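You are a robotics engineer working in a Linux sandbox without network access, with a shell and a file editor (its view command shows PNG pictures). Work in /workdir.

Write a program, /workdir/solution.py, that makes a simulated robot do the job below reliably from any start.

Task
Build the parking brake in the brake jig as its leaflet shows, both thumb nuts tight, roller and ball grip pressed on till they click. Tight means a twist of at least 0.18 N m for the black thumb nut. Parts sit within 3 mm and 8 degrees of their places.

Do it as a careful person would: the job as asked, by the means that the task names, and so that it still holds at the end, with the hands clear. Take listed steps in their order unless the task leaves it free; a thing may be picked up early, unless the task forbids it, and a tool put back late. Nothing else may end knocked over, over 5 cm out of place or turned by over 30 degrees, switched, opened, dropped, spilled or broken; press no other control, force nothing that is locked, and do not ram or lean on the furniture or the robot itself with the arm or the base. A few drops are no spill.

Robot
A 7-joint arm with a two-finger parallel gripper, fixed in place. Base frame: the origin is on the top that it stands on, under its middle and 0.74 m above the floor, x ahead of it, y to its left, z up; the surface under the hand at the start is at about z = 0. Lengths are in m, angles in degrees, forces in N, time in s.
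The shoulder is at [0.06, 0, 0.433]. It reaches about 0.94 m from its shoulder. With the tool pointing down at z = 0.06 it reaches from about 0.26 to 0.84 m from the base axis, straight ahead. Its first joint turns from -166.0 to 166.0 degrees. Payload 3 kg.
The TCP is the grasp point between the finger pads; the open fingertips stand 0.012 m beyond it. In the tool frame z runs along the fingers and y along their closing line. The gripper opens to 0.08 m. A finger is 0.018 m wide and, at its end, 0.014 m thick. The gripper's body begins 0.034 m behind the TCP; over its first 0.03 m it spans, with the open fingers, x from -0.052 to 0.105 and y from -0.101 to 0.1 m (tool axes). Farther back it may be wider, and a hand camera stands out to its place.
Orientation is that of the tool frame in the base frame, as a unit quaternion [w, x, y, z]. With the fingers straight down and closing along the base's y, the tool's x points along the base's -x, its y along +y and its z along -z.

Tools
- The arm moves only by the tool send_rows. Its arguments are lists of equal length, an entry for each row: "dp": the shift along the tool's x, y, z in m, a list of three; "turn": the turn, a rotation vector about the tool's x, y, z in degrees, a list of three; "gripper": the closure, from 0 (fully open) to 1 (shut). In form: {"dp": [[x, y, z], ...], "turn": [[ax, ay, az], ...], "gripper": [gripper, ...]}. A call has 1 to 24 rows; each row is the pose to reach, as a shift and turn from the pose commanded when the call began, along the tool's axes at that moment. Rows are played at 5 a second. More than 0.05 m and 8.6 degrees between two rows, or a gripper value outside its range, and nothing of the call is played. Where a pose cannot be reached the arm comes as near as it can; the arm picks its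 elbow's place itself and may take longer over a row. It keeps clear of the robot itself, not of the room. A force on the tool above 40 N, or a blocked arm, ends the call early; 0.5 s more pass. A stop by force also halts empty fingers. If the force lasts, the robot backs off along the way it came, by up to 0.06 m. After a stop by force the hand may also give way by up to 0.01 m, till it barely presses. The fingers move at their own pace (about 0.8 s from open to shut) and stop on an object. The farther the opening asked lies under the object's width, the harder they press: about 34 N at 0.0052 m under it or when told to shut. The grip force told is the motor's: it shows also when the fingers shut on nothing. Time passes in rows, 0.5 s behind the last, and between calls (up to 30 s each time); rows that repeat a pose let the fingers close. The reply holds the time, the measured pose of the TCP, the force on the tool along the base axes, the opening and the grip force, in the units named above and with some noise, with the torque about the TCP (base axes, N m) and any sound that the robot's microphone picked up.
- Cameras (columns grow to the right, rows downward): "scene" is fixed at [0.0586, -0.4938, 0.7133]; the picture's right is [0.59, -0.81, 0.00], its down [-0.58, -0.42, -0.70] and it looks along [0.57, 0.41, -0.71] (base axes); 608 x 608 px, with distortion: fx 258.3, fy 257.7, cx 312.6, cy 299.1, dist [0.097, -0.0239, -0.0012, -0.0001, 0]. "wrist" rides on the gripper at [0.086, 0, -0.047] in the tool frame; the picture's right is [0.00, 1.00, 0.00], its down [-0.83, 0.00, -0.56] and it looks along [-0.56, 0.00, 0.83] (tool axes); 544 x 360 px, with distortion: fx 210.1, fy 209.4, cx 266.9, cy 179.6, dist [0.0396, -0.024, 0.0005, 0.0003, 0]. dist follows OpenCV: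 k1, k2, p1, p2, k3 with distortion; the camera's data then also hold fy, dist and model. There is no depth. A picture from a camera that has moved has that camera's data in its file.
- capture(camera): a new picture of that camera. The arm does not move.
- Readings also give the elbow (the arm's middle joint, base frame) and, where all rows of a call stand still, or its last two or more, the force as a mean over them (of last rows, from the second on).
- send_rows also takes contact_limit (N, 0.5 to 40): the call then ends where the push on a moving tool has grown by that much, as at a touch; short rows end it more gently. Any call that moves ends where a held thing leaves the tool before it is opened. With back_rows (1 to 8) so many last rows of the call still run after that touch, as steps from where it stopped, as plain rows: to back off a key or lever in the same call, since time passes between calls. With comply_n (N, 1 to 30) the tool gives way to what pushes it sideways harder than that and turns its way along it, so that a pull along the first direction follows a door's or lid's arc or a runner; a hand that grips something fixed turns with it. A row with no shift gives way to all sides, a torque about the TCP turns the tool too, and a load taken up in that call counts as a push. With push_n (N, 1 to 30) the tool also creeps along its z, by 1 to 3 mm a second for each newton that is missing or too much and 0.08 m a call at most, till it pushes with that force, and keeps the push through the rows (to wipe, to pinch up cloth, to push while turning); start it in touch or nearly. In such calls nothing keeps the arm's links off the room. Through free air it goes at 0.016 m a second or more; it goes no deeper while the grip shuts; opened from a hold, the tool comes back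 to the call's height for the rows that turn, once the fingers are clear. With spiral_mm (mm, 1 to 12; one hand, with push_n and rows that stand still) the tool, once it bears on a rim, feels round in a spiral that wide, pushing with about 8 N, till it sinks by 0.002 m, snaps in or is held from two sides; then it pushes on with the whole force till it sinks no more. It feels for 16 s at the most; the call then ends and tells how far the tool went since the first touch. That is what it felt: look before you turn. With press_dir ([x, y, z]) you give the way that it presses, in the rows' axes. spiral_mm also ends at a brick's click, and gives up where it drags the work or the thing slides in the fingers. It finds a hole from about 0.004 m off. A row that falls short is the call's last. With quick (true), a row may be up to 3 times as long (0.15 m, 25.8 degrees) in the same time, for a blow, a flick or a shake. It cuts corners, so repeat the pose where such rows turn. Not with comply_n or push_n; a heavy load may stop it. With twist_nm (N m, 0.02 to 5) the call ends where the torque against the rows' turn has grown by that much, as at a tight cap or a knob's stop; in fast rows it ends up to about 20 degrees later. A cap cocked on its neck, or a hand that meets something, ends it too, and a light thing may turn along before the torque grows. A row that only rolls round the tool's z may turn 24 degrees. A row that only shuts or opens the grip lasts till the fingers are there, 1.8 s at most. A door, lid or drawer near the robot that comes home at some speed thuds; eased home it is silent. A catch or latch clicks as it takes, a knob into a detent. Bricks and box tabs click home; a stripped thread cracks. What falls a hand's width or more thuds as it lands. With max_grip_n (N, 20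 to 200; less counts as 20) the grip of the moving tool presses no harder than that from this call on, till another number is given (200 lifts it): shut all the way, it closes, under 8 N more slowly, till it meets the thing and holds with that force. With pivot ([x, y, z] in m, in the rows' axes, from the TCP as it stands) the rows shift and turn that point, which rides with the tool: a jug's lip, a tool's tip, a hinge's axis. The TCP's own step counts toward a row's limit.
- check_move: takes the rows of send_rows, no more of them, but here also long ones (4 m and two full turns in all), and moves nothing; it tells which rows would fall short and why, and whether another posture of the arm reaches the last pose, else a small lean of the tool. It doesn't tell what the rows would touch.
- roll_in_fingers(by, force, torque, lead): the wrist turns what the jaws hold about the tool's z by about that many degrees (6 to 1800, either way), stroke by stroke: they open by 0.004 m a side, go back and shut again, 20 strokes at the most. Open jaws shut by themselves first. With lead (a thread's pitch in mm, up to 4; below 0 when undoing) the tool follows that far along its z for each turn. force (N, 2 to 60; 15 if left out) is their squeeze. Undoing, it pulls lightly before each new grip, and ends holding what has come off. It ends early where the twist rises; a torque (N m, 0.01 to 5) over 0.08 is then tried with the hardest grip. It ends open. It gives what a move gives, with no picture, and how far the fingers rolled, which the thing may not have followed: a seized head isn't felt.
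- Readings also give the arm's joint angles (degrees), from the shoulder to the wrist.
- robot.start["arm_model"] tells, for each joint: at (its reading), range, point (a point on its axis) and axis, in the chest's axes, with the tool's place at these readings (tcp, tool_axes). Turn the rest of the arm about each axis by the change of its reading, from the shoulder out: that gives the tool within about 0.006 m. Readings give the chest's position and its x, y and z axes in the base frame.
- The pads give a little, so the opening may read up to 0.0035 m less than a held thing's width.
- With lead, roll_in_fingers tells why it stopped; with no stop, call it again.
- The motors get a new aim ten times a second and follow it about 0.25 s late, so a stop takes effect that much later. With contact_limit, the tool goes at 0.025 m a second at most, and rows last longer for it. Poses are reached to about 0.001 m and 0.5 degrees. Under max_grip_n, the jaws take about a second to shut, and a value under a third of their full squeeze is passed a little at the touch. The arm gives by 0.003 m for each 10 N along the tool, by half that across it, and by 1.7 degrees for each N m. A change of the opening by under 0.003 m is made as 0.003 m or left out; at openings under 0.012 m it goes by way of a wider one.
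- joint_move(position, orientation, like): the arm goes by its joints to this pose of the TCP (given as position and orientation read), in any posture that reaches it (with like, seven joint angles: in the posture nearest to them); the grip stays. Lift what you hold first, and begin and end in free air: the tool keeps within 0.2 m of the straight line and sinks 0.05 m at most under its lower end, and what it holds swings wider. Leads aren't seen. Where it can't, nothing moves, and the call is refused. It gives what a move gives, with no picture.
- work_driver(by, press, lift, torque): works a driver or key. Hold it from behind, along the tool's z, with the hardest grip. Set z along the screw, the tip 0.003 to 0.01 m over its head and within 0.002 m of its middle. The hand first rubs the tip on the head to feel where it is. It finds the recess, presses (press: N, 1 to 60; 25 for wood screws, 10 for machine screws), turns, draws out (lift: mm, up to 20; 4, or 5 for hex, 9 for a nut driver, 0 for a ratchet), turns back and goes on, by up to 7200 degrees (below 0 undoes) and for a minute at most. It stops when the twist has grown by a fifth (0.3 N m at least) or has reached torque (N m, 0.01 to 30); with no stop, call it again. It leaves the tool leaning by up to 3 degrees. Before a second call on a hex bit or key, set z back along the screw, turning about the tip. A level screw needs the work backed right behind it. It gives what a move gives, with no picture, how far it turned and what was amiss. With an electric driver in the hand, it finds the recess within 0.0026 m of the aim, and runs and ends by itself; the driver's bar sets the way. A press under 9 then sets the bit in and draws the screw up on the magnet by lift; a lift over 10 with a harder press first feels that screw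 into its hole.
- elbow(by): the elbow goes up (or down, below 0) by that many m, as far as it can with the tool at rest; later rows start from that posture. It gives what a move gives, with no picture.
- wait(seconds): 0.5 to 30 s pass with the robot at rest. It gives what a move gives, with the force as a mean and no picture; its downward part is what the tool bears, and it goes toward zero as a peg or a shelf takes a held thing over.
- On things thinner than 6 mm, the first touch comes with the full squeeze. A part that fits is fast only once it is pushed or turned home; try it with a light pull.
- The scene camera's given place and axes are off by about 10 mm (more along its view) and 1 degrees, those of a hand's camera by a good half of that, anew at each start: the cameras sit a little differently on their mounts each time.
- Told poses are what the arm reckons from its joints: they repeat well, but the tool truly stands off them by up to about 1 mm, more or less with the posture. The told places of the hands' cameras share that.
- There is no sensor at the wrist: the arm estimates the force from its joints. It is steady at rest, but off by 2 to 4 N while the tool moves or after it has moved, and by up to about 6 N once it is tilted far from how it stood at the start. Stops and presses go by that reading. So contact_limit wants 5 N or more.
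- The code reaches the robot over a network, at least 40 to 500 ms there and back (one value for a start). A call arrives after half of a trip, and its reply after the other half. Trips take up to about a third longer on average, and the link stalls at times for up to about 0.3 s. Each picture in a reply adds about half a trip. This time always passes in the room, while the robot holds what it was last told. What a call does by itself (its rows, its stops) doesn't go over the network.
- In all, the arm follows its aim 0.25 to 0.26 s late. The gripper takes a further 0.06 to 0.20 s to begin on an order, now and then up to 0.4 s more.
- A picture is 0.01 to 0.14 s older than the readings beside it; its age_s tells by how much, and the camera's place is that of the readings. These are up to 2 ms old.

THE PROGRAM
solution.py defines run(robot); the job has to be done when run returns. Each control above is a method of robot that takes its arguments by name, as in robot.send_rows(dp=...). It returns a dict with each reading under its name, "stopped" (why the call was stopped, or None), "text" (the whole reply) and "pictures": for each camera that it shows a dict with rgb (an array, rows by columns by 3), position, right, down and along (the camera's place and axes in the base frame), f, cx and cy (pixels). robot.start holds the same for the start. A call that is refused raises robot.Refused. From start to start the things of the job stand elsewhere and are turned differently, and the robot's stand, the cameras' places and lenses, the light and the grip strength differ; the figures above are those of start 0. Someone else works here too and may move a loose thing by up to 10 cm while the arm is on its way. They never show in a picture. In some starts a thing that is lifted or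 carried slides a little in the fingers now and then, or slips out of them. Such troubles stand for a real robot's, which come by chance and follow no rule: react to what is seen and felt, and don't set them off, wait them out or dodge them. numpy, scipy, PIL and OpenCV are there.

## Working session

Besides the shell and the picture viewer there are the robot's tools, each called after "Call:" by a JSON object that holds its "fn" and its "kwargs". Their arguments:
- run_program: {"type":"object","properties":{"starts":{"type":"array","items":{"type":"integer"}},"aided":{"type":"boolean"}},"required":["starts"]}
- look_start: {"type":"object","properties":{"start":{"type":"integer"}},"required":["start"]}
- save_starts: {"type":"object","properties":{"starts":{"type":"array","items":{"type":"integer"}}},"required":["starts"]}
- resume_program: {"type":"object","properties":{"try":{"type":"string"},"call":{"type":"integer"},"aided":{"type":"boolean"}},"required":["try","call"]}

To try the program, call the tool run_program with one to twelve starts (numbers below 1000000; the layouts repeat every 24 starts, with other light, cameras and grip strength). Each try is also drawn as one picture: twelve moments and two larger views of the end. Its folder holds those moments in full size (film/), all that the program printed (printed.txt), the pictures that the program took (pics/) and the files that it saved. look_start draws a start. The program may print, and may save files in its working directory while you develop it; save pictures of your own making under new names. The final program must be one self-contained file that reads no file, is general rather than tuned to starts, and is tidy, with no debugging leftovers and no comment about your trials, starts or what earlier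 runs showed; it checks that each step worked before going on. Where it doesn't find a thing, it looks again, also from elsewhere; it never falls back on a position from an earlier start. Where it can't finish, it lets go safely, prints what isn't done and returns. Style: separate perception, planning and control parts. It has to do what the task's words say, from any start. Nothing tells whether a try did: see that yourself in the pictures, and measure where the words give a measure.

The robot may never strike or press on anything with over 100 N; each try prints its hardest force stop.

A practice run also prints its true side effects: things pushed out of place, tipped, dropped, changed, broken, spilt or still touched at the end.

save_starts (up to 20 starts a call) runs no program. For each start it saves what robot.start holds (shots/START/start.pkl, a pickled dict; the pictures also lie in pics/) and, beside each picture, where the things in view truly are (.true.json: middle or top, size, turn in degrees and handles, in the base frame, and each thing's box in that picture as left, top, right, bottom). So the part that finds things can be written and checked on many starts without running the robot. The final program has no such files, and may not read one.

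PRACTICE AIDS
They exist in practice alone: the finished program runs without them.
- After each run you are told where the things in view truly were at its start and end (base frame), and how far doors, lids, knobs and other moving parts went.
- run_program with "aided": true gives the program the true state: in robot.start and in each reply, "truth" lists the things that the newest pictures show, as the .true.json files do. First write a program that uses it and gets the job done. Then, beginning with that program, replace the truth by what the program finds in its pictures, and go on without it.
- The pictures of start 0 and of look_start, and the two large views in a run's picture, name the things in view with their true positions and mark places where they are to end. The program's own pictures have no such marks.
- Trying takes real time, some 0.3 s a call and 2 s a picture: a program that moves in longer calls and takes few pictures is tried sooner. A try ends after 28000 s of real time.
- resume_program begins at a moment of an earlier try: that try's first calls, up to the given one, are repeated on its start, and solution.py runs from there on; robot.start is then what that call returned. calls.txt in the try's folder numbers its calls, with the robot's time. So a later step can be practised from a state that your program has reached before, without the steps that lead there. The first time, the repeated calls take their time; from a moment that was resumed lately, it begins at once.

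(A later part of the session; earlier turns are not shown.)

```bash
cd /workdir && cat dev/mk.sh; ls dev runs; cat src/b1_shapes.py src/b2_seats.py src/c3_world.py src/c4_checks.py
```

```text
#!/bin/bash
# mk.sh main.py : build solution.py from src + a dev main
cd /workdir; cat src/*.py "$@" > solution.py; python3 -c "import ast;ast.parse(open('solution.py').read())"
dev:
_all.py
ba.py
ba1.pkl
ba1.py
ba1_keep.pkl
ba2.py
ba2b.py
ba3.py
ba_014_start5.pkl
ba_015_start12.pkl
boards.pkl
cal.pkl
e1.py
e2.py
e3.py
e4.py
e5.py
e6.py
e7.py
e8.py
e9.py
fake.py
fit0.py
jig.pkl
jig2.pkl
jig3.pkl
lib.py
lib0.py
m1.py
m2.py
m3.py
m4.py
m5.py
m6.py
m7.py
mk.sh
o1.txt
o2.txt
o3.txt
old_kinematics.txt
p1.py
p2.py
p3.py
p4.py
p5.py
plan_draw.py
r1.sh
res.py
s1.py
s2.py
s3.py
s4.py
s5.py
s6.py
s7.py
s8.py
stats.pkl
t1.py
t10.py
t11.py
t12.py
t13.py
t14.py
t15.py
t16.py
t17.py
t18.py
t19.py
t2.py
t20.py
t21.py
t22.py
t23.py
t24.py
t25.py
t26.py
t27.py
t28.py
t29.py
t3.py
t30.py
t31.py
t32.py
t33.py
t34.py
t35.py
t36.py
t37.py
t38.py
t4.py
t5.py
t6.py
t7.py
t8.py
t9.py
trace.py
util.py
v
w24.pkl
w25.pkl
w26.pkl
w27.pkl
w28.pkl
w29.pkl
w30.pkl
w31.pkl
w32.pkl
w33.pkl
w34.pkl
w35.pkl
w36.pkl
w37.pkl
w38.pkl
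w39.pkl
w40.pkl
w41.pkl
w42.pkl
w43.pkl
w44.pkl
w45.pkl
w46.pkl
w47.pkl
w48.pkl
w49.pkl
w50.pkl
w51.pkl
w52.pkl
w53.pkl
w54.pkl
w55.pkl
w56.pkl
w57.pkl
w58.pkl
w59.pkl
w63.pkl
w65.pkl
w67.pkl
w71.pkl
w74.pkl
w75.pkl
w79.pkl
w82.pkl

runs:
002_start1
004_start1
005_start1
006_start6
007_start8
008_start14
009_start24
009_start25
009_start26
009_start27
009_start28
009_start29
009_start30
009_start31
009_start32
009_start33
009_start34
009_start35
010_start36
010_start37
010_start38
010_start39
010_start40
010_start41
010_start42
010_start43
010_start44
010_start45
010_start46
010_start47
011_start48
011_start49
011_start50
011_start51
011_start52
011_start53
011_start54
011_start55
011_start56
011_start57
011_start58
011_start59
012_start57
013_start57
013_start63
013_start65
013_start67
013_start71
013_start74
013_start75
013_start79
013_start82
014_start12
014_start5
015_start12
015_start13
016_start12
016_start13
017_start12
018_start12
019_start12
020_start15


# ======================================================================================================================
# Shapes (mm). A part's z is up when it is built in; the jig's x runs along its label and its y towards the leaflet.
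# ======================================================================================================================

STUD_PITCH, LINK_PITCH = 56, 46.6
JIG_PLATE = box((-97.7, 97.7), (-86.7, 86.7), (0, 14), 'green')
JIG = Body(
    [JIG_PLATE, box((-70.4, 0.3), (-71.3, -58.5), (13.9, 14.15), 'grey')]
    + [pin(x, y, 4.9, 14, 23.2, 'grey', 1.65, 3.3) for x, y in
       ((-26.3, -1.7), (-8, -14.5), (2, 24.5), (36, -14.5), (67.5, 5))]
    + [pin(x, y, 4.05, 14, 33.4, 'grey', 1.55, 3.1) for x, y in
       ((-72.05, 40.75), (-54.35, 61.9), (44.5, -54.5), (71.6, -49.75))]
    + [pin(x, y, 8.1, 14, 25, 'grey') for x, y in ((-80.8, 66.2), (60.5, -65.8))]
    + [pin(x, y, 5.1, 14, 14.8, 'black') for x in (-89, 89) for y in (-78, 78)], edge_step=1.6 * MM)

BOARD_PLATE = box((-94.5, 94.5), (-114.5, 114.5), (0, 10), 'wood')
FIRST_BOARD = Body(
    [BOARD_PLATE] + [box((x - 4, x + 4), (y - 16, y + 16), (10, 18), 'wood') for x, y in
                     ((-63.5, 88), (36, 88), (-49.5, 23), (8, 23))]
    + [pin(66, y, r, 10, top, 'grey') for y in (-32, -87) for r, top in ((6, 18), (3, 23))], edge_step=3 * MM)
SECOND_BOARD = Body(
    [BOARD_PLATE] + [box((x - 4, x + 4), ys, (10, 18), 'wood') for x in (16, 44) for ys in ((-42.5, 12), (-108, -76))]
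    + [pin(x, y, r, 10, top, 'grey') for x, y, foot in
       ((-65, 88, 6), (-5, 88, 6), (62, 85, 6), (-68, 28, 9), (-67.5, -33, 6), (-67.5, -89, 6))
       for r, top in ((foot, 18), (3, 23))], edge_step=3 * MM)
LEAFLET = Body([Solid([(x, y, z) for x in (-210, 210) for y, z in ((0, 0), (0, 3), (150, 265), (193, 0))], 'grey')],
               edge_step=5 * MM, surface_step=0.02)

# The bench's fixtures and the wall, in the jig's frame, and the robot's own stand, in the base frame.
FIXTURES = Body([box((250, 668), (142, 520), (0, 104)), box((-547, -333), (158, 432), (0, 14)),
                 box((-550, -326), (171, 206), (0, 212)), box((-528, -352), (206, 375), (0, 105)),
                 box((-900, -600), (-100, 520), (0, 270)),
                 box((468, 700), (-112, 132), (0, 30)), box((490, 700), (-112, 132), (0, 95)),
                 box((-900, 900), (515, 600), (0, 1500))], edge_step=0.5, surface_step=0.04)
STAND = Body([box((-200, 151), (-133, 219), (72, 104)), pin(0, 0, 130, 0, 72, None), pin(-140, 205, 45, 104, 1200, None),
              pin(60, 0, 78, 104, 250, None, 20, 90), box((-90, 60), (-95, 95), (104, 200)),
              pin(60, 0, 62, 250, 520, None)], edge_step=0.5, surface_step=0.02)

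# The hand, in the tool frame. The finger is the one on the +y side, shut.
PALM = Body([Solid([(sx * x, sy * y, z) for sx in (-1, 1) for sy in (-1, 1)
                    for x, y, z in ((19, 94, -34), (22, 102, -42), (24, 104, -78), (32, 100, -105), (32, 45, -126))], None),
             box((-52, 30), (-18, 18), (-110, -46)),
             Solid([(x, y, z) for y in (-16, 16) for x, z in
                    ((72, -66), (99, -50), (116, -72), (90, -90), (30, -110), (30, -95))], None)],
            edge_step=0.05, surface_step=9 * MM)
FINGER = Body([box((-9, 9), (0, 14.5), (-6, 12)),
               Solid([(sx * x, y, z) for sx in (-1, 1) for x, y, z in
                      ((9, 0, -6), (9, 15, -3), (10.5, 26, -24), (10.5, 26, -36), (10.5, 2, -36))], None)],
              edge_step=1.2 * MM, surface_step=4 * MM)
CAMERA = pose((0.0857, 0, -0.0477), turn(EY, -34.2) @ turn(EZ, 90))
DOWN = np.diag([-1.0, 1.0, -1.0])


def fingers(tool, gap):
    return [(FINGER, tool @ flat_pose(0, side * gap / 2, 0, 90 - 90 * side)) for side in (1, -1)]


def bores(xs, radius, top, material):
    return [bore(x, 0, radius, 0, top, material) for x in xs]


MOUNT = Body([slab([(0, 0, 14), (STUD_PITCH, 0, 14)], 0, 7.6, 'black'), box((30.1, 61.9), (0, 49.9), (0, 7.6), 'black'),
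              box((30.1, 61.9), (14.2, 49.9), (7.6, 33.5), 'black')]
             + [pin(x, 0, 3.9, 7.6, 36, 'black') for x in (0, STUD_PITCH)]
             + [pin(x, 0, 3.95, 36, 49.8, 'grey', 0.9, 3) for x in (0, STUD_PITCH)])
BUSH = Body([pin(0, 0, 10, 0, 3, 'orange'), pin(0, 0, 5.9, 3, 13.6, 'orange')] + bores([0], 4.1, 13.6, 'orange'))
LEVER = Body([pin(0, 0, 12, 0, 9.8, 'blue'), slab([(28, 0, 9), (-95, 0, 9)], 0, 9.8, 'blue'),
              pin(28, 0, 2.5, 9.8, 20.5, 'grey', 0.5, 1), pin(-95, 0, 3.55, 9.8, 24, 'grey', 0.5, 1)]
             + bores([0], 6.35, 9.8, 'blue'))
SHOE_ARM = Body([pin(0, 0, 12, 0, 9.8, 'grey'), slab([(0, 0, 9), (72, 0, 9)], 0, 9.8, 'grey'),
                 pin(40, 0, 2.5, 9.8, 20.5, 'grey', 0.5, 1), pin(72, 0, 4.9, 9.8, 46, 'grey', 0.5, 1)]
                + bores([0], 6.35, 9.8, 'grey'), shiny=True)
LINK = Body([slab([(0, 0, 8), (LINK_PITCH, 0, 8)], 0, 6.8, 'orange')] + bores([0, LINK_PITCH], 3.3, 6.8, 'orange'))
COLLAR = Body([pin(0, 0, 8.9, 0, 10.7, 'grey')] + bores([0], 4.1, 10.7, 'grey'))
COVER = Body([slab([(0, 0, 13), (STUD_PITCH, 0, 13), (STUD_PITCH / 2, -18, 11)], 0, 5.7, 'grey')]
             + bores([0, STUD_PITCH], 4.3, 5.7, 'grey'), shiny=True)
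NUT = Body([pin(0, 0, 12.8, 6, 15.3, 'black'), pin(0, 0, 7.8, 0, 6, 'black')] + bores([0], 4.2, 15.3, 'black'))
ROLLER = Body([pin(0, 0, 11, 0, 45.5, 'black')])
BALL = Body([sphere(21.1, 15.7, 'red'), pin(0, 0, 9, 0, 12, 'red')])


class Kind:
    """A sort of part: its body, its main colour, how it mostly rests, and points within it and on its skin."""

    def __init__(self, name, body, material, rest=np.eye(3), round_=False, flips=()):
        self.name, self.body, self.material, self.rest, self.round = name, body, material, rest, round_
        self.flips = [np.eye(4)] + [nudged(np.eye(4), np.r_[0, 0, 0, np.pi * axis], body.centre) for axis in flips]
        self.grid = Grid(body.corners.min(0) - 4 * MM, body.corners.max(0) + 5 * MM, 1 * MM)
        self.skin = body.surface[::1 + len(body.surface) // 60]
        points = np.random.default_rng(0).permutation(self.grid.points.reshape(-1, 3))[:8000]
        depth = np.min([solid.distance(points) for solid in body.solids if solid.material == material], axis=0)
        self.inside = points[np.abs(depth + 1.5 * MM) < 0.9 * MM][:80]

    @cached_property
    def distances(self):
        return np.stack([self.body.distance(layer) for layer in self.grid.points]).astype(np.float32)

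    def likenesses(self, frame):
        """The poses in which the part is just as it is in this one."""
        frames = frame @ np.array(self.flips)
        if not self.round:
            return frames
        return np.array([frame @ flat_pose(0, 0, 0, np.degrees(np.arctan2(frame[2, 1], frame[2, 0])) + spin)
                         for frame in frames for spin in range(0, 360, 15)])

    def likeness_near(self, frame, other):
        """The likeness of a pose that is turned least from another pose."""
        frame = min(self.likenesses(frame), key=lambda likeness: apart(likeness, other)[1])
        return pose(frame[:3, 3], align(other[:3, 2], frame[:3, 2]) @ other[:3, :3]) if self.round else frame


class Furnishing:
    """A sort of thing that stands level, with points just inside and just outside of its main colour."""
    round = False

    def __init__(self, name, body, material, probes):
        self.name, self.body, self.material, (self.inside, self.outside) = name, body, material, probes


def frame_of_points(xs, ys, z, inset):
    """Points along a rectangle, drawn in by inset (mm)."""
    xs, ys = (np.linspace(low + inset, high - inset, 9) for low, high in (xs, ys))
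    return np.array([(x, y, z) for x in xs for y in ys if x in xs[[0, -1]] or y in ys[[0, -1]]]) * MM


def plate_probes(half_x, half_y, top, blanks=()):
    xs, ys = (-half_x, half_x), (-half_y, half_y)
    return (np.vstack([frame_of_points(xs, ys, top, inset) for inset in (5, 22)]),
            np.vstack([frame_of_points(xs, ys, top, -7), np.reshape(blanks, (-1, 3)) * MM]))


def leaflet_probes():
    def border(inset):
        sides = [(side * (210 - inset), 0.492 * up, 0.87 * up) for side in (-1, 1) for up in range(10, 130, 15)]
        return np.array(sides + [(x, 0.7 * inset, max(0, 1.2 * inset)) for x in range(-200, 201, 20)]) * MM
    return np.vstack([border(6), border(20)]), border(-12)


ON_ITS_SIDE = turn(EY, 90)
KINDS = {kind.name: kind for kind in (
    Furnishing('jig', JIG, 'green', plate_probes(97.7, 86.7, 14, [(x, -65, 14) for x in range(-67, 0, 6)])),
    Furnishing('first board', FIRST_BOARD, 'wood', plate_probes(94.5, 114.5, 10)),
    Furnishing('second board', SECOND_BOARD, 'wood', plate_probes(94.5, 114.5, 10)),
    Furnishing('leaflet', LEAFLET, 'grey', leaflet_probes()),
    Kind('mount', MOUNT, 'black'), Kind('bush', BUSH, 'orange', round_=True), Kind('lever', LEVER, 'blue'),
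    Kind('shoe arm', SHOE_ARM, 'grey'), Kind('link', LINK, 'orange', flips=(EX, EY, EZ)),
    Kind('collar', COLLAR, 'grey', round_=True, flips=(EY,)), Kind('cover', COVER, 'grey', flips=(EY,)),
    Kind('thumb nut', NUT, 'black', round_=True),
    Kind('roller', ROLLER, 'black', ON_ITS_SIDE, True), Kind('ball grip', BALL, 'red', ON_ITS_SIDE, True))}


# ======================================================================================================================
# The leaflet
# ======================================================================================================================

class Seat:
    """One step of the leaflet. place() tells where its part goes, from where the parts before it really sit. The part
    meets its pins at entry above that, and the tool may lean by so much as it puts the part there."""

    def __init__(self, name, place, entry, lean=25):
        self.name, self.place, self.entry, self.lean, self.part = name, place, entry * MM, lean, None
        self.wrist_cost = 1.0 if name == 'thumb nut' else 0.0

    @property
    def pose(self):
        return self.place()


def point_on(thing, x, y, z):
    return apply(thing.pose, np.array([x, y, z]) * MM)


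def level_pose(origin, towards):
    return flat_pose(*origin, np.degrees(np.arctan2(*(towards - origin)[1::-1])))


def leaflet_steps(jig):
    """The seats in the leaflet's order."""
    def on(bearer, x, height):
        return lambda: bearer.part.pose @ flat_pose(x * MM, 0, height * MM)

    def between_guides(stud, guides, yaw):
        return lambda: level_pose(point_on(mount.part, stud, 0, 11), point_on(jig, *guides, 0)) @ flat_pose(0, 0, 0, yaw)

    def across_pins():
        first, second = point_on(lever.part, 28, 0, 10), point_on(shoe_arm.part, 40, 0, 10)
        return level_pose((first + second) / 2, second) @ flat_pose(-LINK_PITCH / 2 * MM, 0, 0)

    def on_both_studs(name, height, lean=25):
        return [Seat(name, on(mount, stud, height), 50 - height, lean) for stud in (0, STUD_PITCH)]

    mount = Seat('mount', lambda: jig.pose @ flat_pose(-8 * MM, 5 * MM, 14 * MM), 9.2)
    lever = Seat('lever', between_guides(0, (-63.2, 51.3), 180), 39)
    shoe_arm = Seat('shoe arm', between_guides(STUD_PITCH, (58.05, -52.1), 0), 39)
    return [mount, *on_both_studs('bush', 8), lever, shoe_arm, Seat('link', across_pins, 10.5),
            *on_both_studs('collar', 22), Seat('cover', on(mount, 0, 33), 17), *on_both_studs('thumb nut', 39, 6),
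            Seat('roller', on(shoe_arm, 72, 10), 36, 12), Seat('ball grip', on(lever, -95, 10), 14, 12)]


class Thing:
    """One thing in the scene, as last seen. Its pose is None while it is lost."""

    def __init__(self, name):
        self.name, self.kind, self.pose = name, KINDS[name], None

    @property
    def body(self):
        return self.kind.body

    @property
    def centre(self):
        return apply(self.pose, self.body.centre)


class World:
    """What is known of the scene."""
    PART_NAMES = ('link', 'cover', 'collar', 'collar', 'lever', 'ball grip', 'bush', 'bush', 'mount', 'roller',
                  'thumb nut', 'thumb nut', 'shoe arm')

    def __init__(self):
        self.jig, self.leaflet = Thing('jig'), Thing('leaflet')
        self.boards = [Thing('first board'), Thing('second board')]
        self.parts, self.seats = [Thing(name) for name in self.PART_NAMES], leaflet_steps(self.jig)

    def shapes(self, without=()):
        """All known things as (body, pose)."""
        things = [self.jig, self.leaflet] + self.boards + self.parts
        shapes = [(thing.body, thing.pose) for thing in things if thing.pose is not None and thing not in without]
        return shapes + [(STAND, np.eye(4))] + ([] if self.jig.pose is None else [(FIXTURES, self.jig.pose)])

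    def assembly(self):
        return [self.jig] + [seat.part for seat in self.seats if seat.part]

    def loose(self):
        return [part for part in self.parts if part not in self.assembly() and part.pose is not None]

    def lying_on(self, part):
        """The loose parts that reach over this one."""
        def covers(other):
            points = apply(other.pose, other.body.surface)
            points = points[np.linalg.norm((points - part.centre)[:, :2], axis=1) < part.body.radius]
            return any(np.any(part.body.distance(apply(inverse(part.pose), points - drop * EZ)) < -1 * MM)
                       for drop in np.arange(5, 30, 4) * MM)
        return [other for other in self.loose() if other is not part and covers(other)]

    def on_jig(self):
        """The loose parts that reach over the jig's plate."""
        return [part for part in self.loose()
                if JIG_PLATE.distance(apply(inverse(self.jig.pose) @ part.pose, part.body.surface) * (1, 1, 0)
                                      + 7 * MM * EZ).min() < 0]


# ======================================================================================================================
# Perception: checks on things that are known already
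# ======================================================================================================================

def has_gone(part, views, known):
    """Whether the views show the part's place, and nothing of its colour there."""
    points, shares = apply(part.pose, part.kind.inside), []
    for view in views:
        shown = view.sees(points, known)
        if shown.mean() > 0.6 and np.linalg.norm(view.eye - part.centre) < 0.36:
            shares.append(sample(view.likeness(part.kind.material), view.project(points[shown])[0][None]).mean())
    return bool(shares) and max(shares) < 0.2


def bore_signs(frame, views, known):
    """For the roller's foot and its top: how much darker the end's middle is than its rim, or None if it isn't seen."""
    circle, signs = np.array([turn(EZ, angle) @ EX for angle in range(0, 360, 15)]), []
    for height, outward in ((0, -frame[:3, 2]), (ROLLER.corners[:, 2].max(), frame[:3, 2])):
        middle, rim = (apply(frame, np.vstack([circle * r * MM + height * EZ for r in radii])) for radii in ((1, 2.5), (7.2, 8.6)))
        seen = [view for view in views if angle_between(view.eye - middle[0], outward) < 56
                and np.linalg.norm(view.eye - middle[0]) < 0.26 and view.sees(middle, known).all()]
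        greys = [[np.median(sample(view.image.mean(2), view.project(points)[0][None])) + 2 for points in (rim, middle)]
                 for view in seen]
        signs.append(max(np.log(light / dark) for light, dark in greys) if greys else None)
    return signs


def bare_bench(views, jig):
    """Points in front of the jig round which the views show nothing but the bench."""
    cell = 0.01
    grid = np.stack(np.meshgrid(np.arange(-0.55, 0.5, cell), np.arange(-0.42, -0.07, cell)), -1)
    points = apply(jig, np.dstack([grid, np.zeros(grid.shape[:2])])) * (1, 1, 0)
    bare = np.pad(Evidence(views, 'bench')(points) > 0.5, 1).astype(np.uint8)
    room = cv2.distanceTransform(bare, cv2.DIST_L2, 3)[1:-1, 1:-1] * cell
    return points[(room > 0.035) & (grid[..., 1] > -0.33)]


def register(view, things, others):
    """Corrects a view's pose by things that stand fast, the arm's reckoning being a little off. Gives the motion from
    where things are to where the arm reckons them."""
    motion = Fit([(thing.body, thing.pose) for thing in things], [view], others,
                 (1.5 * MM, 1.5 * MM, 0.8 * MM, 0.005, 0.005, 0.015), play=0.01 * MM).motion
    view.pose = inverse(motion) @ view.pose
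    return motion


def seen_in_place(body, frame, views, others, play, yaws=(0,)):
    """The pose of a part that lies level and may have shifted by about play, or turned by one of the yaws."""
    fits = [Fit([(body, frame @ flat_pose(0, 0, 0, yaw))], views, others,
                (play, play, 1e-6, 1e-6, 1e-6, play / 0.04), play=0.2 * MM) for yaw in yaws]
    return max(fits, key=lambda fit: fit.share * (1.08 if fit is fits[0] else 1)).pose


def follow_assembly(world, views, others, disturbed):
    """Notes where the built parts sit now. The mount and its two arms have some play; the others ride on them."""
    seats = [seat for seat in world.seats if seat.part]
    for seat, offset in [(seat, inverse(seat.pose) @ seat.part.pose) for seat in seats]:
        part = seat.part
        part.pose = seat.pose @ offset
        if part.name in ('mount', 'lever', 'shoe arm'):
            rest = [(thing.body, thing.pose) for thing in world.assembly() if thing is not part] + others
            yaws = (0, -3, 3, 6, 9) if disturbed and part.name == 'mount' and len(seats) < 6 else (0,)
            part.pose = seen_in_place(part.body, part.pose, views, rest, (1 if disturbed else 0.4) * MM, yaws)


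def seen_in_hand(kind, view, held_at):
    """The fit of a part between the fingers, and whether it has swung there. One view can't tell a slide along the
    fingers from one across them; it is taken for the first, as the part's weight pulls that way."""
    def best(slides, swings, slack):
        starts = [view.tool @ nudged(held_at, np.r_[x * MM, 0, z * MM, 0, swing, 0], 0.003 * EZ)
                  for x, z in slides for swing in swings]
        return max((Fit([(kind.body, start)], [view], (), slack, axes=view.tool[:3, :3],
                        centre=apply(view.tool, 0.003 * EZ), play=0.01 * MM) for start in starts), key=lambda fit: fit.share)

    def outdoes(fit, other):
        pixels = [view.project(apply(frame, kind.skin))[0] for frame in (fit.pose, other.pose)]
        return fit.share > 1.15 * other.share + 0.02 and np.linalg.norm(pixels[0] - pixels[1], axis=1).max() > 3.5

    tight = (0.1 * MM, 0.5 * MM, 1.5 * MM) + (0.1 * kind.body.radius,) * 3
    stayed, slid = best([(0, 0)], [0], tight), best([(0, z) for z in (-3, 3, 6, 9)], [0], tight)
    swung = best([(0, 0), (0, 5), (-4, 0), (4, 2)], (-0.25, -0.08, 0.08, 0.25), (3 * MM, 1 * MM, 3 * MM, 0.02, 0.08, 0.02))
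    straight = slid if outdoes(slid, stayed) else stayed
    return (swung, True) if outdoes(swung, straight) else (straight, False)
```

```bash
cd /workdir && cat src/c1_views.py src/c2_search.py
```

```text
# ======================================================================================================================
# Perception: pictures, colours and edges
# ======================================================================================================================

def ramp(value, none, full):
    return np.clip((value - none) / (full - none), 0, 1)


def bench_colour(rgb):
    """The colour of the blue-grey bench, against which all other colours are judged."""
    pixels = cv2.GaussianBlur(rgb.astype(np.float32), (0, 0), 1.5)[::2, ::2].reshape(-1, 3) + 4
    blueness = np.log(pixels[:, 2] / pixels[:, 0])
    plain = (np.abs(np.log(pixels[:, 1] ** 2 / (pixels[:, 0] * pixels[:, 2]))) < 0.25) & (pixels[:, 1] > 35)
    counts, edges = np.histogram(blueness[plain], 120, (-0.3, 0.9))
    counts = np.convolve(counts, np.ones(5), 'same')
    bluest = np.flatnonzero(counts > 0.25 * counts.max())[-1]
    peak = edges[max(0, bluest - 8) + counts[max(0, bluest - 8):].argmax()]
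    return np.median(pixels[plain & (np.abs(blueness - peak) < 0.04)], 0)


# How much a pixel looks like each material, from its blueness, greenness and lightness (logarithms; bench = 0).
MATERIALS = {
    'bench': lambda b, g, v: ramp(np.abs(b), 0.16, 0.08) * ramp(np.abs(g), 0.12, 0.06),
    'wood': lambda b, g, v: ramp(np.abs(b + 0.7), 0.3, 0.16) * ramp(np.abs(g - 0.05), 0.14, 0.08),
    'green': lambda b, g, v: ramp(g, 0.07, 0.15) * ramp(np.abs(b + 0.13), 0.4, 0.25),
    'blue': lambda b, g, v: ramp(b, 0.15, 0.4) * ramp(g, 0.25, 0.1),
    'red': lambda b, g, v: ramp(g - 0.1 * b, -0.03, -0.15) * ramp(b, -0.4, -0.7),
    'orange': lambda b, g, v: ramp(b, -0.9, -1.2) * ramp(g - 0.1 * b, -0.15, -0.03),
    'black': lambda b, g, v: ramp(np.abs(b + 0.25) - 0.4 * ramp(v, -0.8, -1.7), 0.24, 0.13)
    * ramp(g - 0.2 * ramp(v, -1.6, -2.6), 0.13, 0.06) * ramp(v, 0.3, -0.2),
    'grey': lambda b, g, v: ramp(np.abs(b + 0.29), 0.23, 0.13) * ramp(np.abs(g), 0.12, 0.06) * ramp(v, -1.1, -0.7)}


class View:
    """One picture with its camera."""

    def __init__(self, picture, bench, mounting=np.eye(4)):
        self.rgb, self.bench = picture['rgb'], bench
        axes = Rotation.from_matrix(np.c_[picture['right'], picture['down'], picture['along']]).as_matrix()
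        self.told = pose(picture['position'], axes)
        self.pose, self.tool = self.told @ mounting, self.told @ inverse(CAMERA)
        self.focal = np.array([picture['f'], picture['fy']])
        self.centre = np.array([picture['cx'], picture['cy']]) - 0.5
        self.distortion = np.array(picture['dist'], float)
        self.image = cv2.GaussianBlur(self.rgb.astype(np.float32), (0, 0), 0.6)
        self.hand = []
        self._likeness = {}

    @property
    def eye(self):
        return self.pose[:3, 3]

    def likeness(self, material):
        if material not in self._likeness:
            logs = np.log((self.image + 4) / self.bench.astype(np.float32))
            blueness, greenness = logs[..., 2] - logs[..., 0], logs[..., 1] - (logs[..., 0] + logs[..., 2]) / 2
            self._likeness[material] = MATERIALS[material](blueness, greenness, logs.mean(2)).astype(np.float32)
        return self._likeness[material]

    def project(self, points):
        """Pixels of points, and which of them lie inside the picture."""
        local = apply(inverse(self.pose), points)
        flat = local[..., :2] / np.maximum(local[..., 2:], 5 * MM)
        x, y = flat[..., 0], flat[..., 1]
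        k1, k2, p1, p2, k3 = self.distortion
        r2 = np.minimum(x * x + y * y, 3.0)
        bent = flat * (1 + r2 * (k1 + r2 * (k2 + r2 * k3)))[..., None]
        bent += np.stack([2 * p1 * x * y + p2 * (r2 + 2 * x * x), p1 * (r2 + 2 * y * y) + 2 * p2 * x * y], -1)
        pixels = bent * self.focal + self.centre
        size = np.array(self.rgb.shape[1::-1])
        return pixels, (local[..., 2] > 0.02) & np.all((pixels > 3) & (pixels < size - 4), -1)

    def pixel_rates(self, points):
        """How the pixels of points move with them (n x 2 x 3)."""
        local = apply(inverse(self.pose), points)
        rates = self.pose[:3, :2].T[None] - (local[:, :2] / local[:, 2:])[:, :, None] * self.pose[:3, 2]
        return rates * (self.focal / local[:, 2:])[:, :, None]

    def sees(self, points, others=()):
        """Which points lie in the picture and are hidden neither by the fingers nor by the other things."""
        shown = self.project(points)[1]
        for body, frame in itertools.chain(self.hand, others):
            back = inverse(frame)
            if shown.any() and body.may_block(apply(back, points), apply(back, self.eye)):
                shown[shown] = ~body.blocks(apply(back, points[shown]), apply(back, self.eye))
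        return shown


def sample(image, pixels):
    """Image values at a grid of pixels."""
    return cv2.remap(image, pixels.astype(np.float32), None, cv2.INTER_LINEAR, borderMode=cv2.BORDER_REPLICATE)


class Outline:
    """The edges that a body shows in one view, to be matched with the picture's edges."""

    def __init__(self, view, body, frame, others=(), most=400):
        index, contour, outward, stride = body.outline(apply(inverse(frame), view.eye), frame[2, :3], most)
        shown = view.sees(apply(frame, body.edge_points[index]), others)
        self.shown = body.edge_lengths[index] @ shown / body.edge_lengths[index].sum()
        self.view, self.contour, self.outward, index = view, contour[shown], outward[shown], index[shown]
        self.points, self.tangents = body.edge_points[index], body.edge_tangents[index]
        self.materials, self.rim = body.edge_material[index], body.edge_is_rim[index]
        self.lengths = body.edge_lengths[index] * stride

    def match(self, frame, reach):
        """Per sample: its place, its pixel rate across the edge, the offset to the edge seen, a weight, its length."""
        if not len(self.points):
            return np.zeros((0, 3)), np.zeros((0, 3)), np.zeros(0), np.zeros(0), np.zeros(0)
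        view, points = self.view, apply(frame, self.points)
        pixels, rates = view.project(points)[0], view.pixel_rates(points)
        along = np.einsum('nij,nj->ni', rates, self.tangents @ frame[:3, :3].T)
        lengths, along = np.linalg.norm(along, axis=1) * self.lengths, unit(along)
        across = np.c_[along[:, 1], -along[:, 0]]
        across *= np.where(np.einsum('ni,nij,nj->n', across, rates, self.outward @ frame[:3, :3].T) < 0, -1, 1)[:, None]
        steps = np.arange(-np.ceil(5 * reach) - 4, np.ceil(5 * reach) + 7) * 0.5
        grid = pixels[:, None] + steps[:, None] * across[:, None]
        colours = sample(view.image, grid + 0.6 * along[:, None]) + sample(view.image, grid - 0.6 * along[:, None])
        contrast = np.linalg.norm(colours[:, 2:] - colours[:, :-2], axis=2)[:, 2:-4] * (50 / view.bench[1])
        likeness = np.zeros(grid.shape[:2], np.float32)
        for material in set(self.materials):
            rows = self.materials == material
            likeness[rows] = sample(view.likeness(material), grid[rows])
        inside, outside, steps = likeness[:, :-8], likeness[:, 8:], steps[3:-5]
        fits = np.where(self.contour[:, None], inside * (1 - 0.7 * outside), 0.35 * np.maximum(inside, outside)) + 0.02
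        before, middle, after = contrast[:, :-2], contrast[:, 1:-1], contrast[:, 2:]
        strength = ((middle > before) & (middle >= after)) * fits[:, 1:-1] * middle ** 2 / (middle ** 2 + 7 ** 2)
        best = np.arange(len(points)), (strength * np.exp(-0.5 * (steps[1:-1] / reach) ** 2)).argmax(1)
        bend = np.minimum(before[best] - 2 * middle[best] + after[best], -1e-6)
        offsets = steps[1:-1][best[1]] + np.clip(0.25 * (before[best] - after[best]) / bend, -0.3, 0.3)
        weights = lengths * strength[best] / (1 + (offsets / (0.8 * reach)) ** 2)
        return points, np.einsum('ni,nij->nj', across, rates), offsets, weights, lengths


def motion_rates(points, rates, centre):
    """How the samples' offsets change with a shift of their body and its turn about centre."""
    return np.c_[rates, np.cross(points - centre, rates)]


class Fit:
    """The rigid motion that lays the edges of a group of (body, pose) on the pictures' edges.

    slack tells how far the group may shift along the axes and turn about them (m, radians), and play how far each
    view may be off sideways. Outlines may also swell by a fraction of a pixel, so that a thing's apparent size doesn't
    count for more than it can. share is the part of the edges that the pictures bear out, and shown the number
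    of whole outlines that this rests on."""

    def __init__(self, group, views, others=(), slack=(0.01,) * 3 + (0.4,) * 3, reaches=(3, 2, 2, 1.5, 1, 1),
                 axes=np.eye(3), centre=None, play=0.7 * MM, most=300):
        self.group, self.views, self.others, self.most = group, views, list(others), most
        self.centre = apply(group[0][1], group[0][0].centre) if centre is None else centre
        basis = np.eye(7 + 2 * len(views))
        basis[:3, :3] = basis[3:6, 3:6] = axes
        self.stiffness = basis @ np.diag(1 / np.square([*slack, 0.15] + [play, play] * len(views))) @ basis.T
        self.motion, self.moved, self.outlines, self.drawn_at = np.eye(4), np.zeros(len(basis)), [], None
        for reach in reaches:
            self._step(reach)
        self.pose = self.motion @ group[0][1]
        sums = sum((np.array([weights.sum(), lengths @ np.where(outline.contour, 1, 0.35), outline.shown / len(group)])
                    for _, outline, (*_, weights, lengths) in self._matches(1.2)), np.zeros(3))
        self.share, self.shown = sums[0] / max(sums[1], 1e-9), sums[2]

    def _matches(self, reach):
        now = self.motion @ pose(self.centre)
        if self.drawn_at is None or apart(now, self.drawn_at)[0] > 2 * MM or apart(now, self.drawn_at)[1] > 2:
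            things, self.drawn_at = [(body, self.motion @ frame) for body, frame in self.group], now
            self.outlines = [[Outline(view, *thing, things[:k] + things[k + 1:] + self.others, self.most)
                              for k, thing in enumerate(things)] for view in self.views]
        for k, view in enumerate(self.views):
            own = slice(7 + 2 * k, 9 + 2 * k)
            motion = shifted(self.motion, view.pose[:3, :2] @ self.moved[own])
            for outline, (_, frame) in zip(self.outlines[k], self.group):
                yield own, outline, outline.match(motion @ frame, reach)

    def _step(self, reach):
        centre = apply(self.motion, self.centre)
        normal, pull = self.stiffness.copy(), -self.stiffness @ self.moved
        for own, outline, (points, rates, offsets, weights, _) in self._matches(reach):
            jacobian = np.zeros((len(points), len(pull)))
            jacobian[:, :7] = np.c_[motion_rates(points, rates, centre), outline.contour | outline.rim]
            jacobian[:, own] = rates @ outline.view.pose[:3, :2]
            normal += jacobian.T @ (jacobian * weights[:, None]) / reach
            pull += jacobian.T @ (weights * (offsets - jacobian[:, 6] * self.moved[6])) / reach
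        step = np.linalg.solve(normal, pull)
        self.motion, self.moved = nudged(self.motion, step[:6], centre), self.moved + step


def calibrate(views, jig, mounting, reaches, seen_at=()):
    """The jig's pose and the true seat of the hand camera (as a change of its told pose), from views of the jig.
    seen_at may tell roughly where each view by itself puts the jig."""
    count, moved = len(views), np.zeros(12 + 6 * len(views))
    jig = flat_pose(*jig[:2, 3], 0, yaw_of(jig))
    for k, frame in enumerate(seen_at):
        moved[12 + 6 * k:15 + 6 * k] = jig[:3, 3] - frame[:3, 3]
    for reach in reaches:
        play = np.array([0.3 * MM] * 3 + [0.0005] * 3) * (1 if reach < 1.6 else 3 * reach)
        slack = np.r_[[0.008] * 3, [0.02] * 3, 0.02, 0.02, 0.15 * MM, 0.0005, 0.0005, 0.2, np.tile(play, count)]
        normal, pull = np.diag(slack ** -2), -moved * slack ** -2
        for k, view in enumerate(views):
            own = slice(12 + 6 * k, 18 + 6 * k)
            view.pose = nudged(view.told @ mounting, moved[own], jig[:3, 3])
            points, rates, offsets, weights, _ = Outline(view, JIG, jig).match(jig, reach)
            jacobian = np.zeros((len(points), len(moved)))
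            jacobian[:, :6] = -motion_rates(points, rates, view.eye) @ np.kron(np.eye(2), view.pose[:3, :3])
            jacobian[:, 6:12] = motion_rates(points, rates, jig[:3, 3])
            jacobian[:, own] = -jacobian[:, 6:12]
            normal += jacobian.T @ (jacobian * weights[:, None])
            pull += jacobian.T @ (weights * offsets)
        step = np.linalg.solve(normal, pull)
        moved += step
        mounting, jig = mounting @ nudged(np.eye(4), step[:6], np.zeros(3)), nudged(jig, step[6:12], jig[:3, 3])
    for view in views:
        view.pose = view.told @ mounting
    return jig, mounting


# ======================================================================================================================
# Perception: finding things
# ======================================================================================================================

FLAT_SLACK = (0.01, 0.01, 1e-6, 1e-6, 1e-6, 0.1)


def near_things(things, point, reach):
    return [(body, frame) for body, frame in things
            if np.linalg.norm(apply(frame, body.centre) - point) < body.radius + reach]


def open_pixels(view, things):
    """A mask of the pixels that none of the solids (solid, pose) covers."""
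    mask = np.ones(view.rgb.shape[:2], np.uint8)
    for solid, frame in things + [(solid, frame) for body, frame in view.hand for solid in body.solids]:
        corners = apply(frame, solid.surface(0) if solid.large else solid.corners)
        corners = corners[(corners - view.eye) @ view.pose[:3, 2] > 0.02]
        if len(corners) > 2:
            hull = cv2.convexHull(np.round(view.project(corners)[0]).astype(np.int32))
            cv2.fillConvexPoly(mask, hull, 0)
            cv2.polylines(mask, [hull], True, 0, 2)
    return mask


class Evidence:
    """From 0 to 1: how well several views agree that points lie in something of one material."""

    def __init__(self, views, material, known=()):
        alike = [(solid, frame) for body, frame in known for solid in body.solids
                 if solid.material in (material, None) or body is LEAFLET]
        self.layers = [(view, np.dstack([np.log(0.1 + 0.9 * view.likeness(material)), np.ones(view.rgb.shape[:2])])
                        .astype(np.float32) * open_pixels(view, alike)[..., None]) for view in views]

    def __call__(self, points):
        total = np.zeros(points.shape[:-1] + (2,), np.float32)
        for view, layer in self.layers:
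            pixels, shown = view.project(points)
            total += shown[..., None] * sample(layer, pixels)
        return np.exp(total[..., 0] / np.maximum(total[..., 1], 1)) * (total[..., 1] > min(2, len(self.layers)) - 0.5)


class Volume(Grid):
    """The evidence for a material in the cells round a place, and the room that known things take up there."""
    HEIGHT = 0.085

    def __init__(self, views, material, known, middle, half, cell):
        super().__init__(np.r_[middle[:2] - half, -1.5 * cell], np.r_[middle[:2] + half, self.HEIGHT], cell)
        self.depth = self.points[..., 2].copy()
        for body, frame in known:
            for solid in body.solids:
                corners = (apply(frame, solid.corners) - self.low) / cell
                cells = tuple(slice(max(0, int(low) - 2), max(0, int(high) + 4))
                              for low, high in zip(corners.min(0), corners.max(0)))
                self.depth[cells] = np.minimum(self.depth[cells], solid.distance(apply(inverse(frame), self.points[cells])))
        self.evidence = Evidence(views, material)(self.points.reshape(self.shape[0], -1, 3)).reshape(self.shape)
        self.evidence[self.depth < 0] = -0.3
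        self.tops = np.where(self.depth < cell, self.points[..., 2] - np.maximum(self.depth, 0), 0).max(2)

    def clearance(self, points):
        """How far sets of points are above what could bear them."""
        return (points[..., 2] - self.tops[self.cells(points)[:2]]).min(-1)

    def rays(self, views, count, steps=7):
        """For some pixels that show the material, points along their rays where the other views allow it."""
        points, rays = self.points[(self.evidence > 0.55) & (self.depth > 1.5 * MM)], [np.zeros((0, steps, 3))]
        for view in views if len(points) else ():
            pixels, ranges = view.project(points)[0], np.linalg.norm(points - view.eye, axis=1)
            bins = np.floor(pixels / (1.3 * self.cell * view.focal / ranges.mean())) @ (1, 1e4)
            order = np.lexsort((ranges, bins))
            _, first, sizes = np.unique(bins[order], return_index=True, return_counts=True)
            rays.append(points[order[first[:, None] + (np.outer(sizes - 1, np.linspace(0, 1, steps)) + 0.5).astype(int)]])
        rays = np.concatenate(rays)
        return rays[np.random.default_rng(1).permutation(len(rays))[:count]]


def placed(points, centres, rotations):
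    return centres[:, None] + points @ rotations.transpose(0, 2, 1)


def climb(kind, rate, centres, rotations, spread, rounds, brood):
    """Better and better poses, bred from the best of those given; the best distinct ones with their rates."""
    random, marks = np.random.default_rng(1), np.eye(3)[2:] if kind.round else np.eye(3)[::2]
    for count in range(rounds):
        rates = np.concatenate([rate(centres[k:k + 1000], rotations[k:k + 1000]) for k in range(0, len(centres), 1000)])
        traits = np.c_[centres / 0.01, (marks @ rotations.transpose(0, 2, 1)).reshape(len(rates), -1) / 0.5]
        best, rest = [], np.argsort(-rates)[:2000]
        while len(rest) and len(best) < max(6, 40 * 0.7 ** count):
            best.append(rest[0])
            rest = rest[np.linalg.norm(traits[rest] - traits[rest[0]], axis=1) > 1]
        if count == rounds - 1:
            return [(rates[k], pose(centres[k] - rotations[k] @ kind.body.centre, rotations[k])) for k in best]
        parents = np.resize(best, brood)
        steps = random.normal(size=(brood, 6)) * spread * 0.75 ** count
        steps[:len(best)] = 0
        centres = centres[parents] + steps[:, :3]
        rotations = Rotation.from_rotvec(steps[:, 3:]).as_matrix() @ rotations[parents]


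def find_flat(kind, views, known, frame, xs, ys, yaws, tries=1500):
    """A thing that stands level in a region of the frame's plane, with its score."""
    def rate(centres, rotations):
        inside, outside = (evidence(placed(probes - kind.body.centre, centres, rotations)).mean(1)
                           for probes in (kind.inside, kind.outside))
        return inside - outside

    evidence = Evidence(views, kind.material, known)
    x, y, yaw = np.random.default_rng(1).uniform(*np.transpose([xs, ys, yaws]), (tries, 3)).T
    rotations = frame[:3, :3] @ Rotation.from_rotvec(np.outer(yaw, EZ), degrees=True).as_matrix()
    centres = apply(frame, np.c_[x, y, 0 * x]) + rotations @ kind.body.centre
    return climb(kind, rate, centres, rotations, (0.012, 0.012, 0, 0, 0, 0.08), 8, 300)[0]


def find_seeds(kind, views, known, frame, xs, ys, count):
    """The likeliest places of a part in a region of the frame's plane, with their scores."""
    cell = max(2 * MM, np.sqrt(np.ptp(xs) * np.ptp(ys) / 40000))
    grid = np.stack(np.meshgrid(np.arange(*xs, cell), np.arange(*ys, cell)), -1)
    points = np.stack([apply(frame, np.dstack([grid, np.full(grid.shape[:2], z * MM)])) for z in (5, 12, 20, 28, 36)])
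    levels = Evidence(views, kind.material, known)(points.reshape(-1, grid.shape[1], 3)) ** 2
    size, seeds = min(kind.body.radius / 2.2, 0.014) / cell, []
    levels = np.stack([cv2.GaussianBlur(level, (0, 0), size) - 0.7 * cv2.GaussianBlur(level, (0, 0), 3 * size)
                       for level in levels.reshape(points.shape[:3])])
    levels[:, STAND.distance(points[0] * (1, 1, 0) + 0.09 * EZ) < 0] = 0
    while len(seeds) < count and levels.max() > 0.06:
        seeds.append((levels.max(), points[np.unravel_index(levels.argmax(), levels.shape)]))
        levels[:, np.linalg.norm(points[0, ..., :2] - seeds[-1][1][:2], axis=2) < 0.8 * kind.body.radius + 0.006] = 0
    return seeds


def best_views(views, known, point, count):
    """Views that show the point from close by and from directions well apart."""
    around = point + 0.012 * np.array([EX, -EX, EY, -EY, EZ])
    large = [(body, frame) for body, frame in known if body in (STAND, FIXTURES, LEAFLET)]
    rest, chosen = [view for view in views if view.sees(around, large).all()], []
    while rest and len(chosen) < count:
        chosen.append(min(rest, key=lambda view: np.linalg.norm(view.eye - point) * (
            1 + ramp(angle_between(point - view.eye, view.pose[:3, 2]), 30, 60)
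            + sum(ramp(angle_between(view.eye - point, other.eye - point), 25, 0) for other in chosen))))
        rest.remove(chosen[-1])
    return chosen


class Sighting:
    """A part's pose fitted to the edges. Its worth is mostly the fit's share, and a little its being a usual pose."""

    def __init__(self, kind, frame, views, known, level=False):
        centre = apply(frame, kind.body.centre)
        if level:
            frame = nudged(frame, np.r_[0, 0, 0, np.radians(turn_vector(align(frame[:3, 2], EZ)))], centre)
        fit = Fit([(kind.body, frame)], views, near_things(known, centre, 0.1),
                  (0.005,) * 3 + ((1e-6, 1e-6, 0.2) if level else (0.2,) * 3), most=200)
        sunk = -apply(fit.pose, kind.body.corners)[:, 2].min()
        self.pose = fit.pose
        self.worth = fit.share * min(1, fit.shown) * ramp(sunk, 8 * MM, 2 * MM) * (1.07 if level else 1)


def settle(kind, frame, views, known):
    """A free fit of a part and, if it lies nearly level, a level one."""
    free = Sighting(kind, frame, views, known)
    nearly_level = angle_between(free.pose[:3, 2], EZ) * kind.body.radius < 0.5
    return [free, Sighting(kind, free.pose, views, known, True)] if nearly_level else [free]


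class PoseSearch:
    """Finds the pose of a part round a seed: first one that lies within what the views show of its colour and covers
    that, then one that fits the edges as well."""

    def __init__(self, kind, views, known, seed):
        self.kind, self.known, self.seed, self.random = kind, known, seed, np.random.default_rng(1)
        self.views, radius = best_views(views, known, seed, 5), kind.body.radius
        self.volume = Volume(self.views, kind.material, near_things(known, seed, 2 * radius + 0.02), seed,
                             1.8 * radius + 0.008, np.clip(radius / 18, 1.2 * MM, 2.2 * MM))
        self.rays = self.volume.rays(self.views, 200)

    def fill(self, centres, rotations):
        kind, volume = self.kind, self.volume
        inside, skin = (placed(probes - kind.body.centre, centres, rotations) for probes in (kind.inside, kind.skin))
        lean = np.abs(np.arccos(np.clip(rotations[:, 2, 2], -1, 1)) - np.arccos(kind.rest[2, 2]))
        return (volume.evidence[volume.cells(inside)].mean(1) - 0.1 * ramp(volume.clearance(skin), 1 * MM, 8 * MM)
                - 0.06 * ramp(lean, 0, 0.8))

    def rate(self, centres, rotations):
        local = (self.rays.reshape(-1, 3) - centres[:, None]).astype(np.float32) @ rotations.astype(np.float32)
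        misses = self.kind.distances[self.kind.grid.cells(local + self.kind.body.centre.astype(np.float32))]
        cover = ramp(misses.reshape(len(centres), len(self.rays), -1).min(2), 3 * MM, 0).mean(1)
        return (self.fill(centres, rotations) + cover) / 2

    def rough_poses(self, leans, tries):
        """Good poses with their rates, bred from ones that lean from the part's rest by about so many radians."""
        kind, volume, random = self.kind, self.volume, self.random
        odds = np.maximum(volume.evidence, 0.01) ** 4 * (np.linalg.norm(volume.points - self.seed, axis=-1) < 0.02)
        anchors = volume.points.reshape(-1, 3)[random.choice(odds.size, tries, p=odds.ravel() / odds.sum())]
        spins = Rotation.from_rotvec(np.outer(random.uniform(0, 2 * np.pi, tries), EZ))
        tilts = Rotation.from_rotvec(random.normal(size=(tries, 3)) * np.resize(leans, tries)[:, None])
        rotations = (spins * tilts).as_matrix() @ kind.rest
        starts = kind.inside[random.integers(len(kind.inside), size=tries)] - kind.body.centre
        centres = anchors - np.einsum('nij,nj->ni', rotations, starts)
        kept, swing = np.argsort(-self.fill(centres, rotations))[:tries // 8], min(0.25, 0.004 / kind.body.radius + 0.06)
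        spread = (0.003,) * 3 + (min(swing, max(leans)),) * 2 + (swing,)
        return climb(kind, self.rate, centres[kept], rotations[kept], spread, 9, tries // 30)

    def judged(self, frame):
        sightings = settle(self.kind, frame, self.views[:4], self.known)
        for sighting in sightings:
            where = apply(sighting.pose, self.kind.body.centre)[None], sighting.pose[None, :3, :3]
            sighting.score = sighting.worth * self.fill(*where)[0]
            sighting.merit = sighting.worth * max(0, self.rate(*where)[0]) ** 2
        return sightings

    def best(self, *guesses):
        """The best sighting, or None. Poses that are likely already can be given as guesses."""
        if len(self.views) < 2 or len(self.rays) < 20:
            return None
        found = self.rough_poses([0], 6000)[:2] + self.rough_poses([0.1, 0.3, 1.5], 24000)
        good = [frame for rate, frame in found if rate >= max(rate for rate, _ in found) - 0.12]
        sightings = [sighting for frame in good + list(guesses) for sighting in self.judged(frame)]
        for _ in range(6):
            best = max(sightings, key=lambda sighting: sighting.merit)
            step = self.random.normal(size=6) * ((1.5 * MM,) * 3 + (min(0.2, 0.003 / self.kind.body.radius + 0.06),) * 3)
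            if best.worth > 0.1:
                sightings += self.judged(nudged(best.pose, step, apply(best.pose, self.kind.body.centre)))
        return max(sightings, key=lambda sighting: sighting.merit)

    def confirm(self, frame):
        """The sighting of a part that is likely to be in this pose still, or None."""
        if len(self.views) > 1 and len(self.rays) >= 20:
            sighting = max(self.judged(frame), key=lambda sighting: sighting.merit)
            if sighting.score > 0.45 and sighting.merit > 0.35 and apart(sighting.pose, frame)[0] < 2 * MM:
                return sighting
        return self.best(frame)
```

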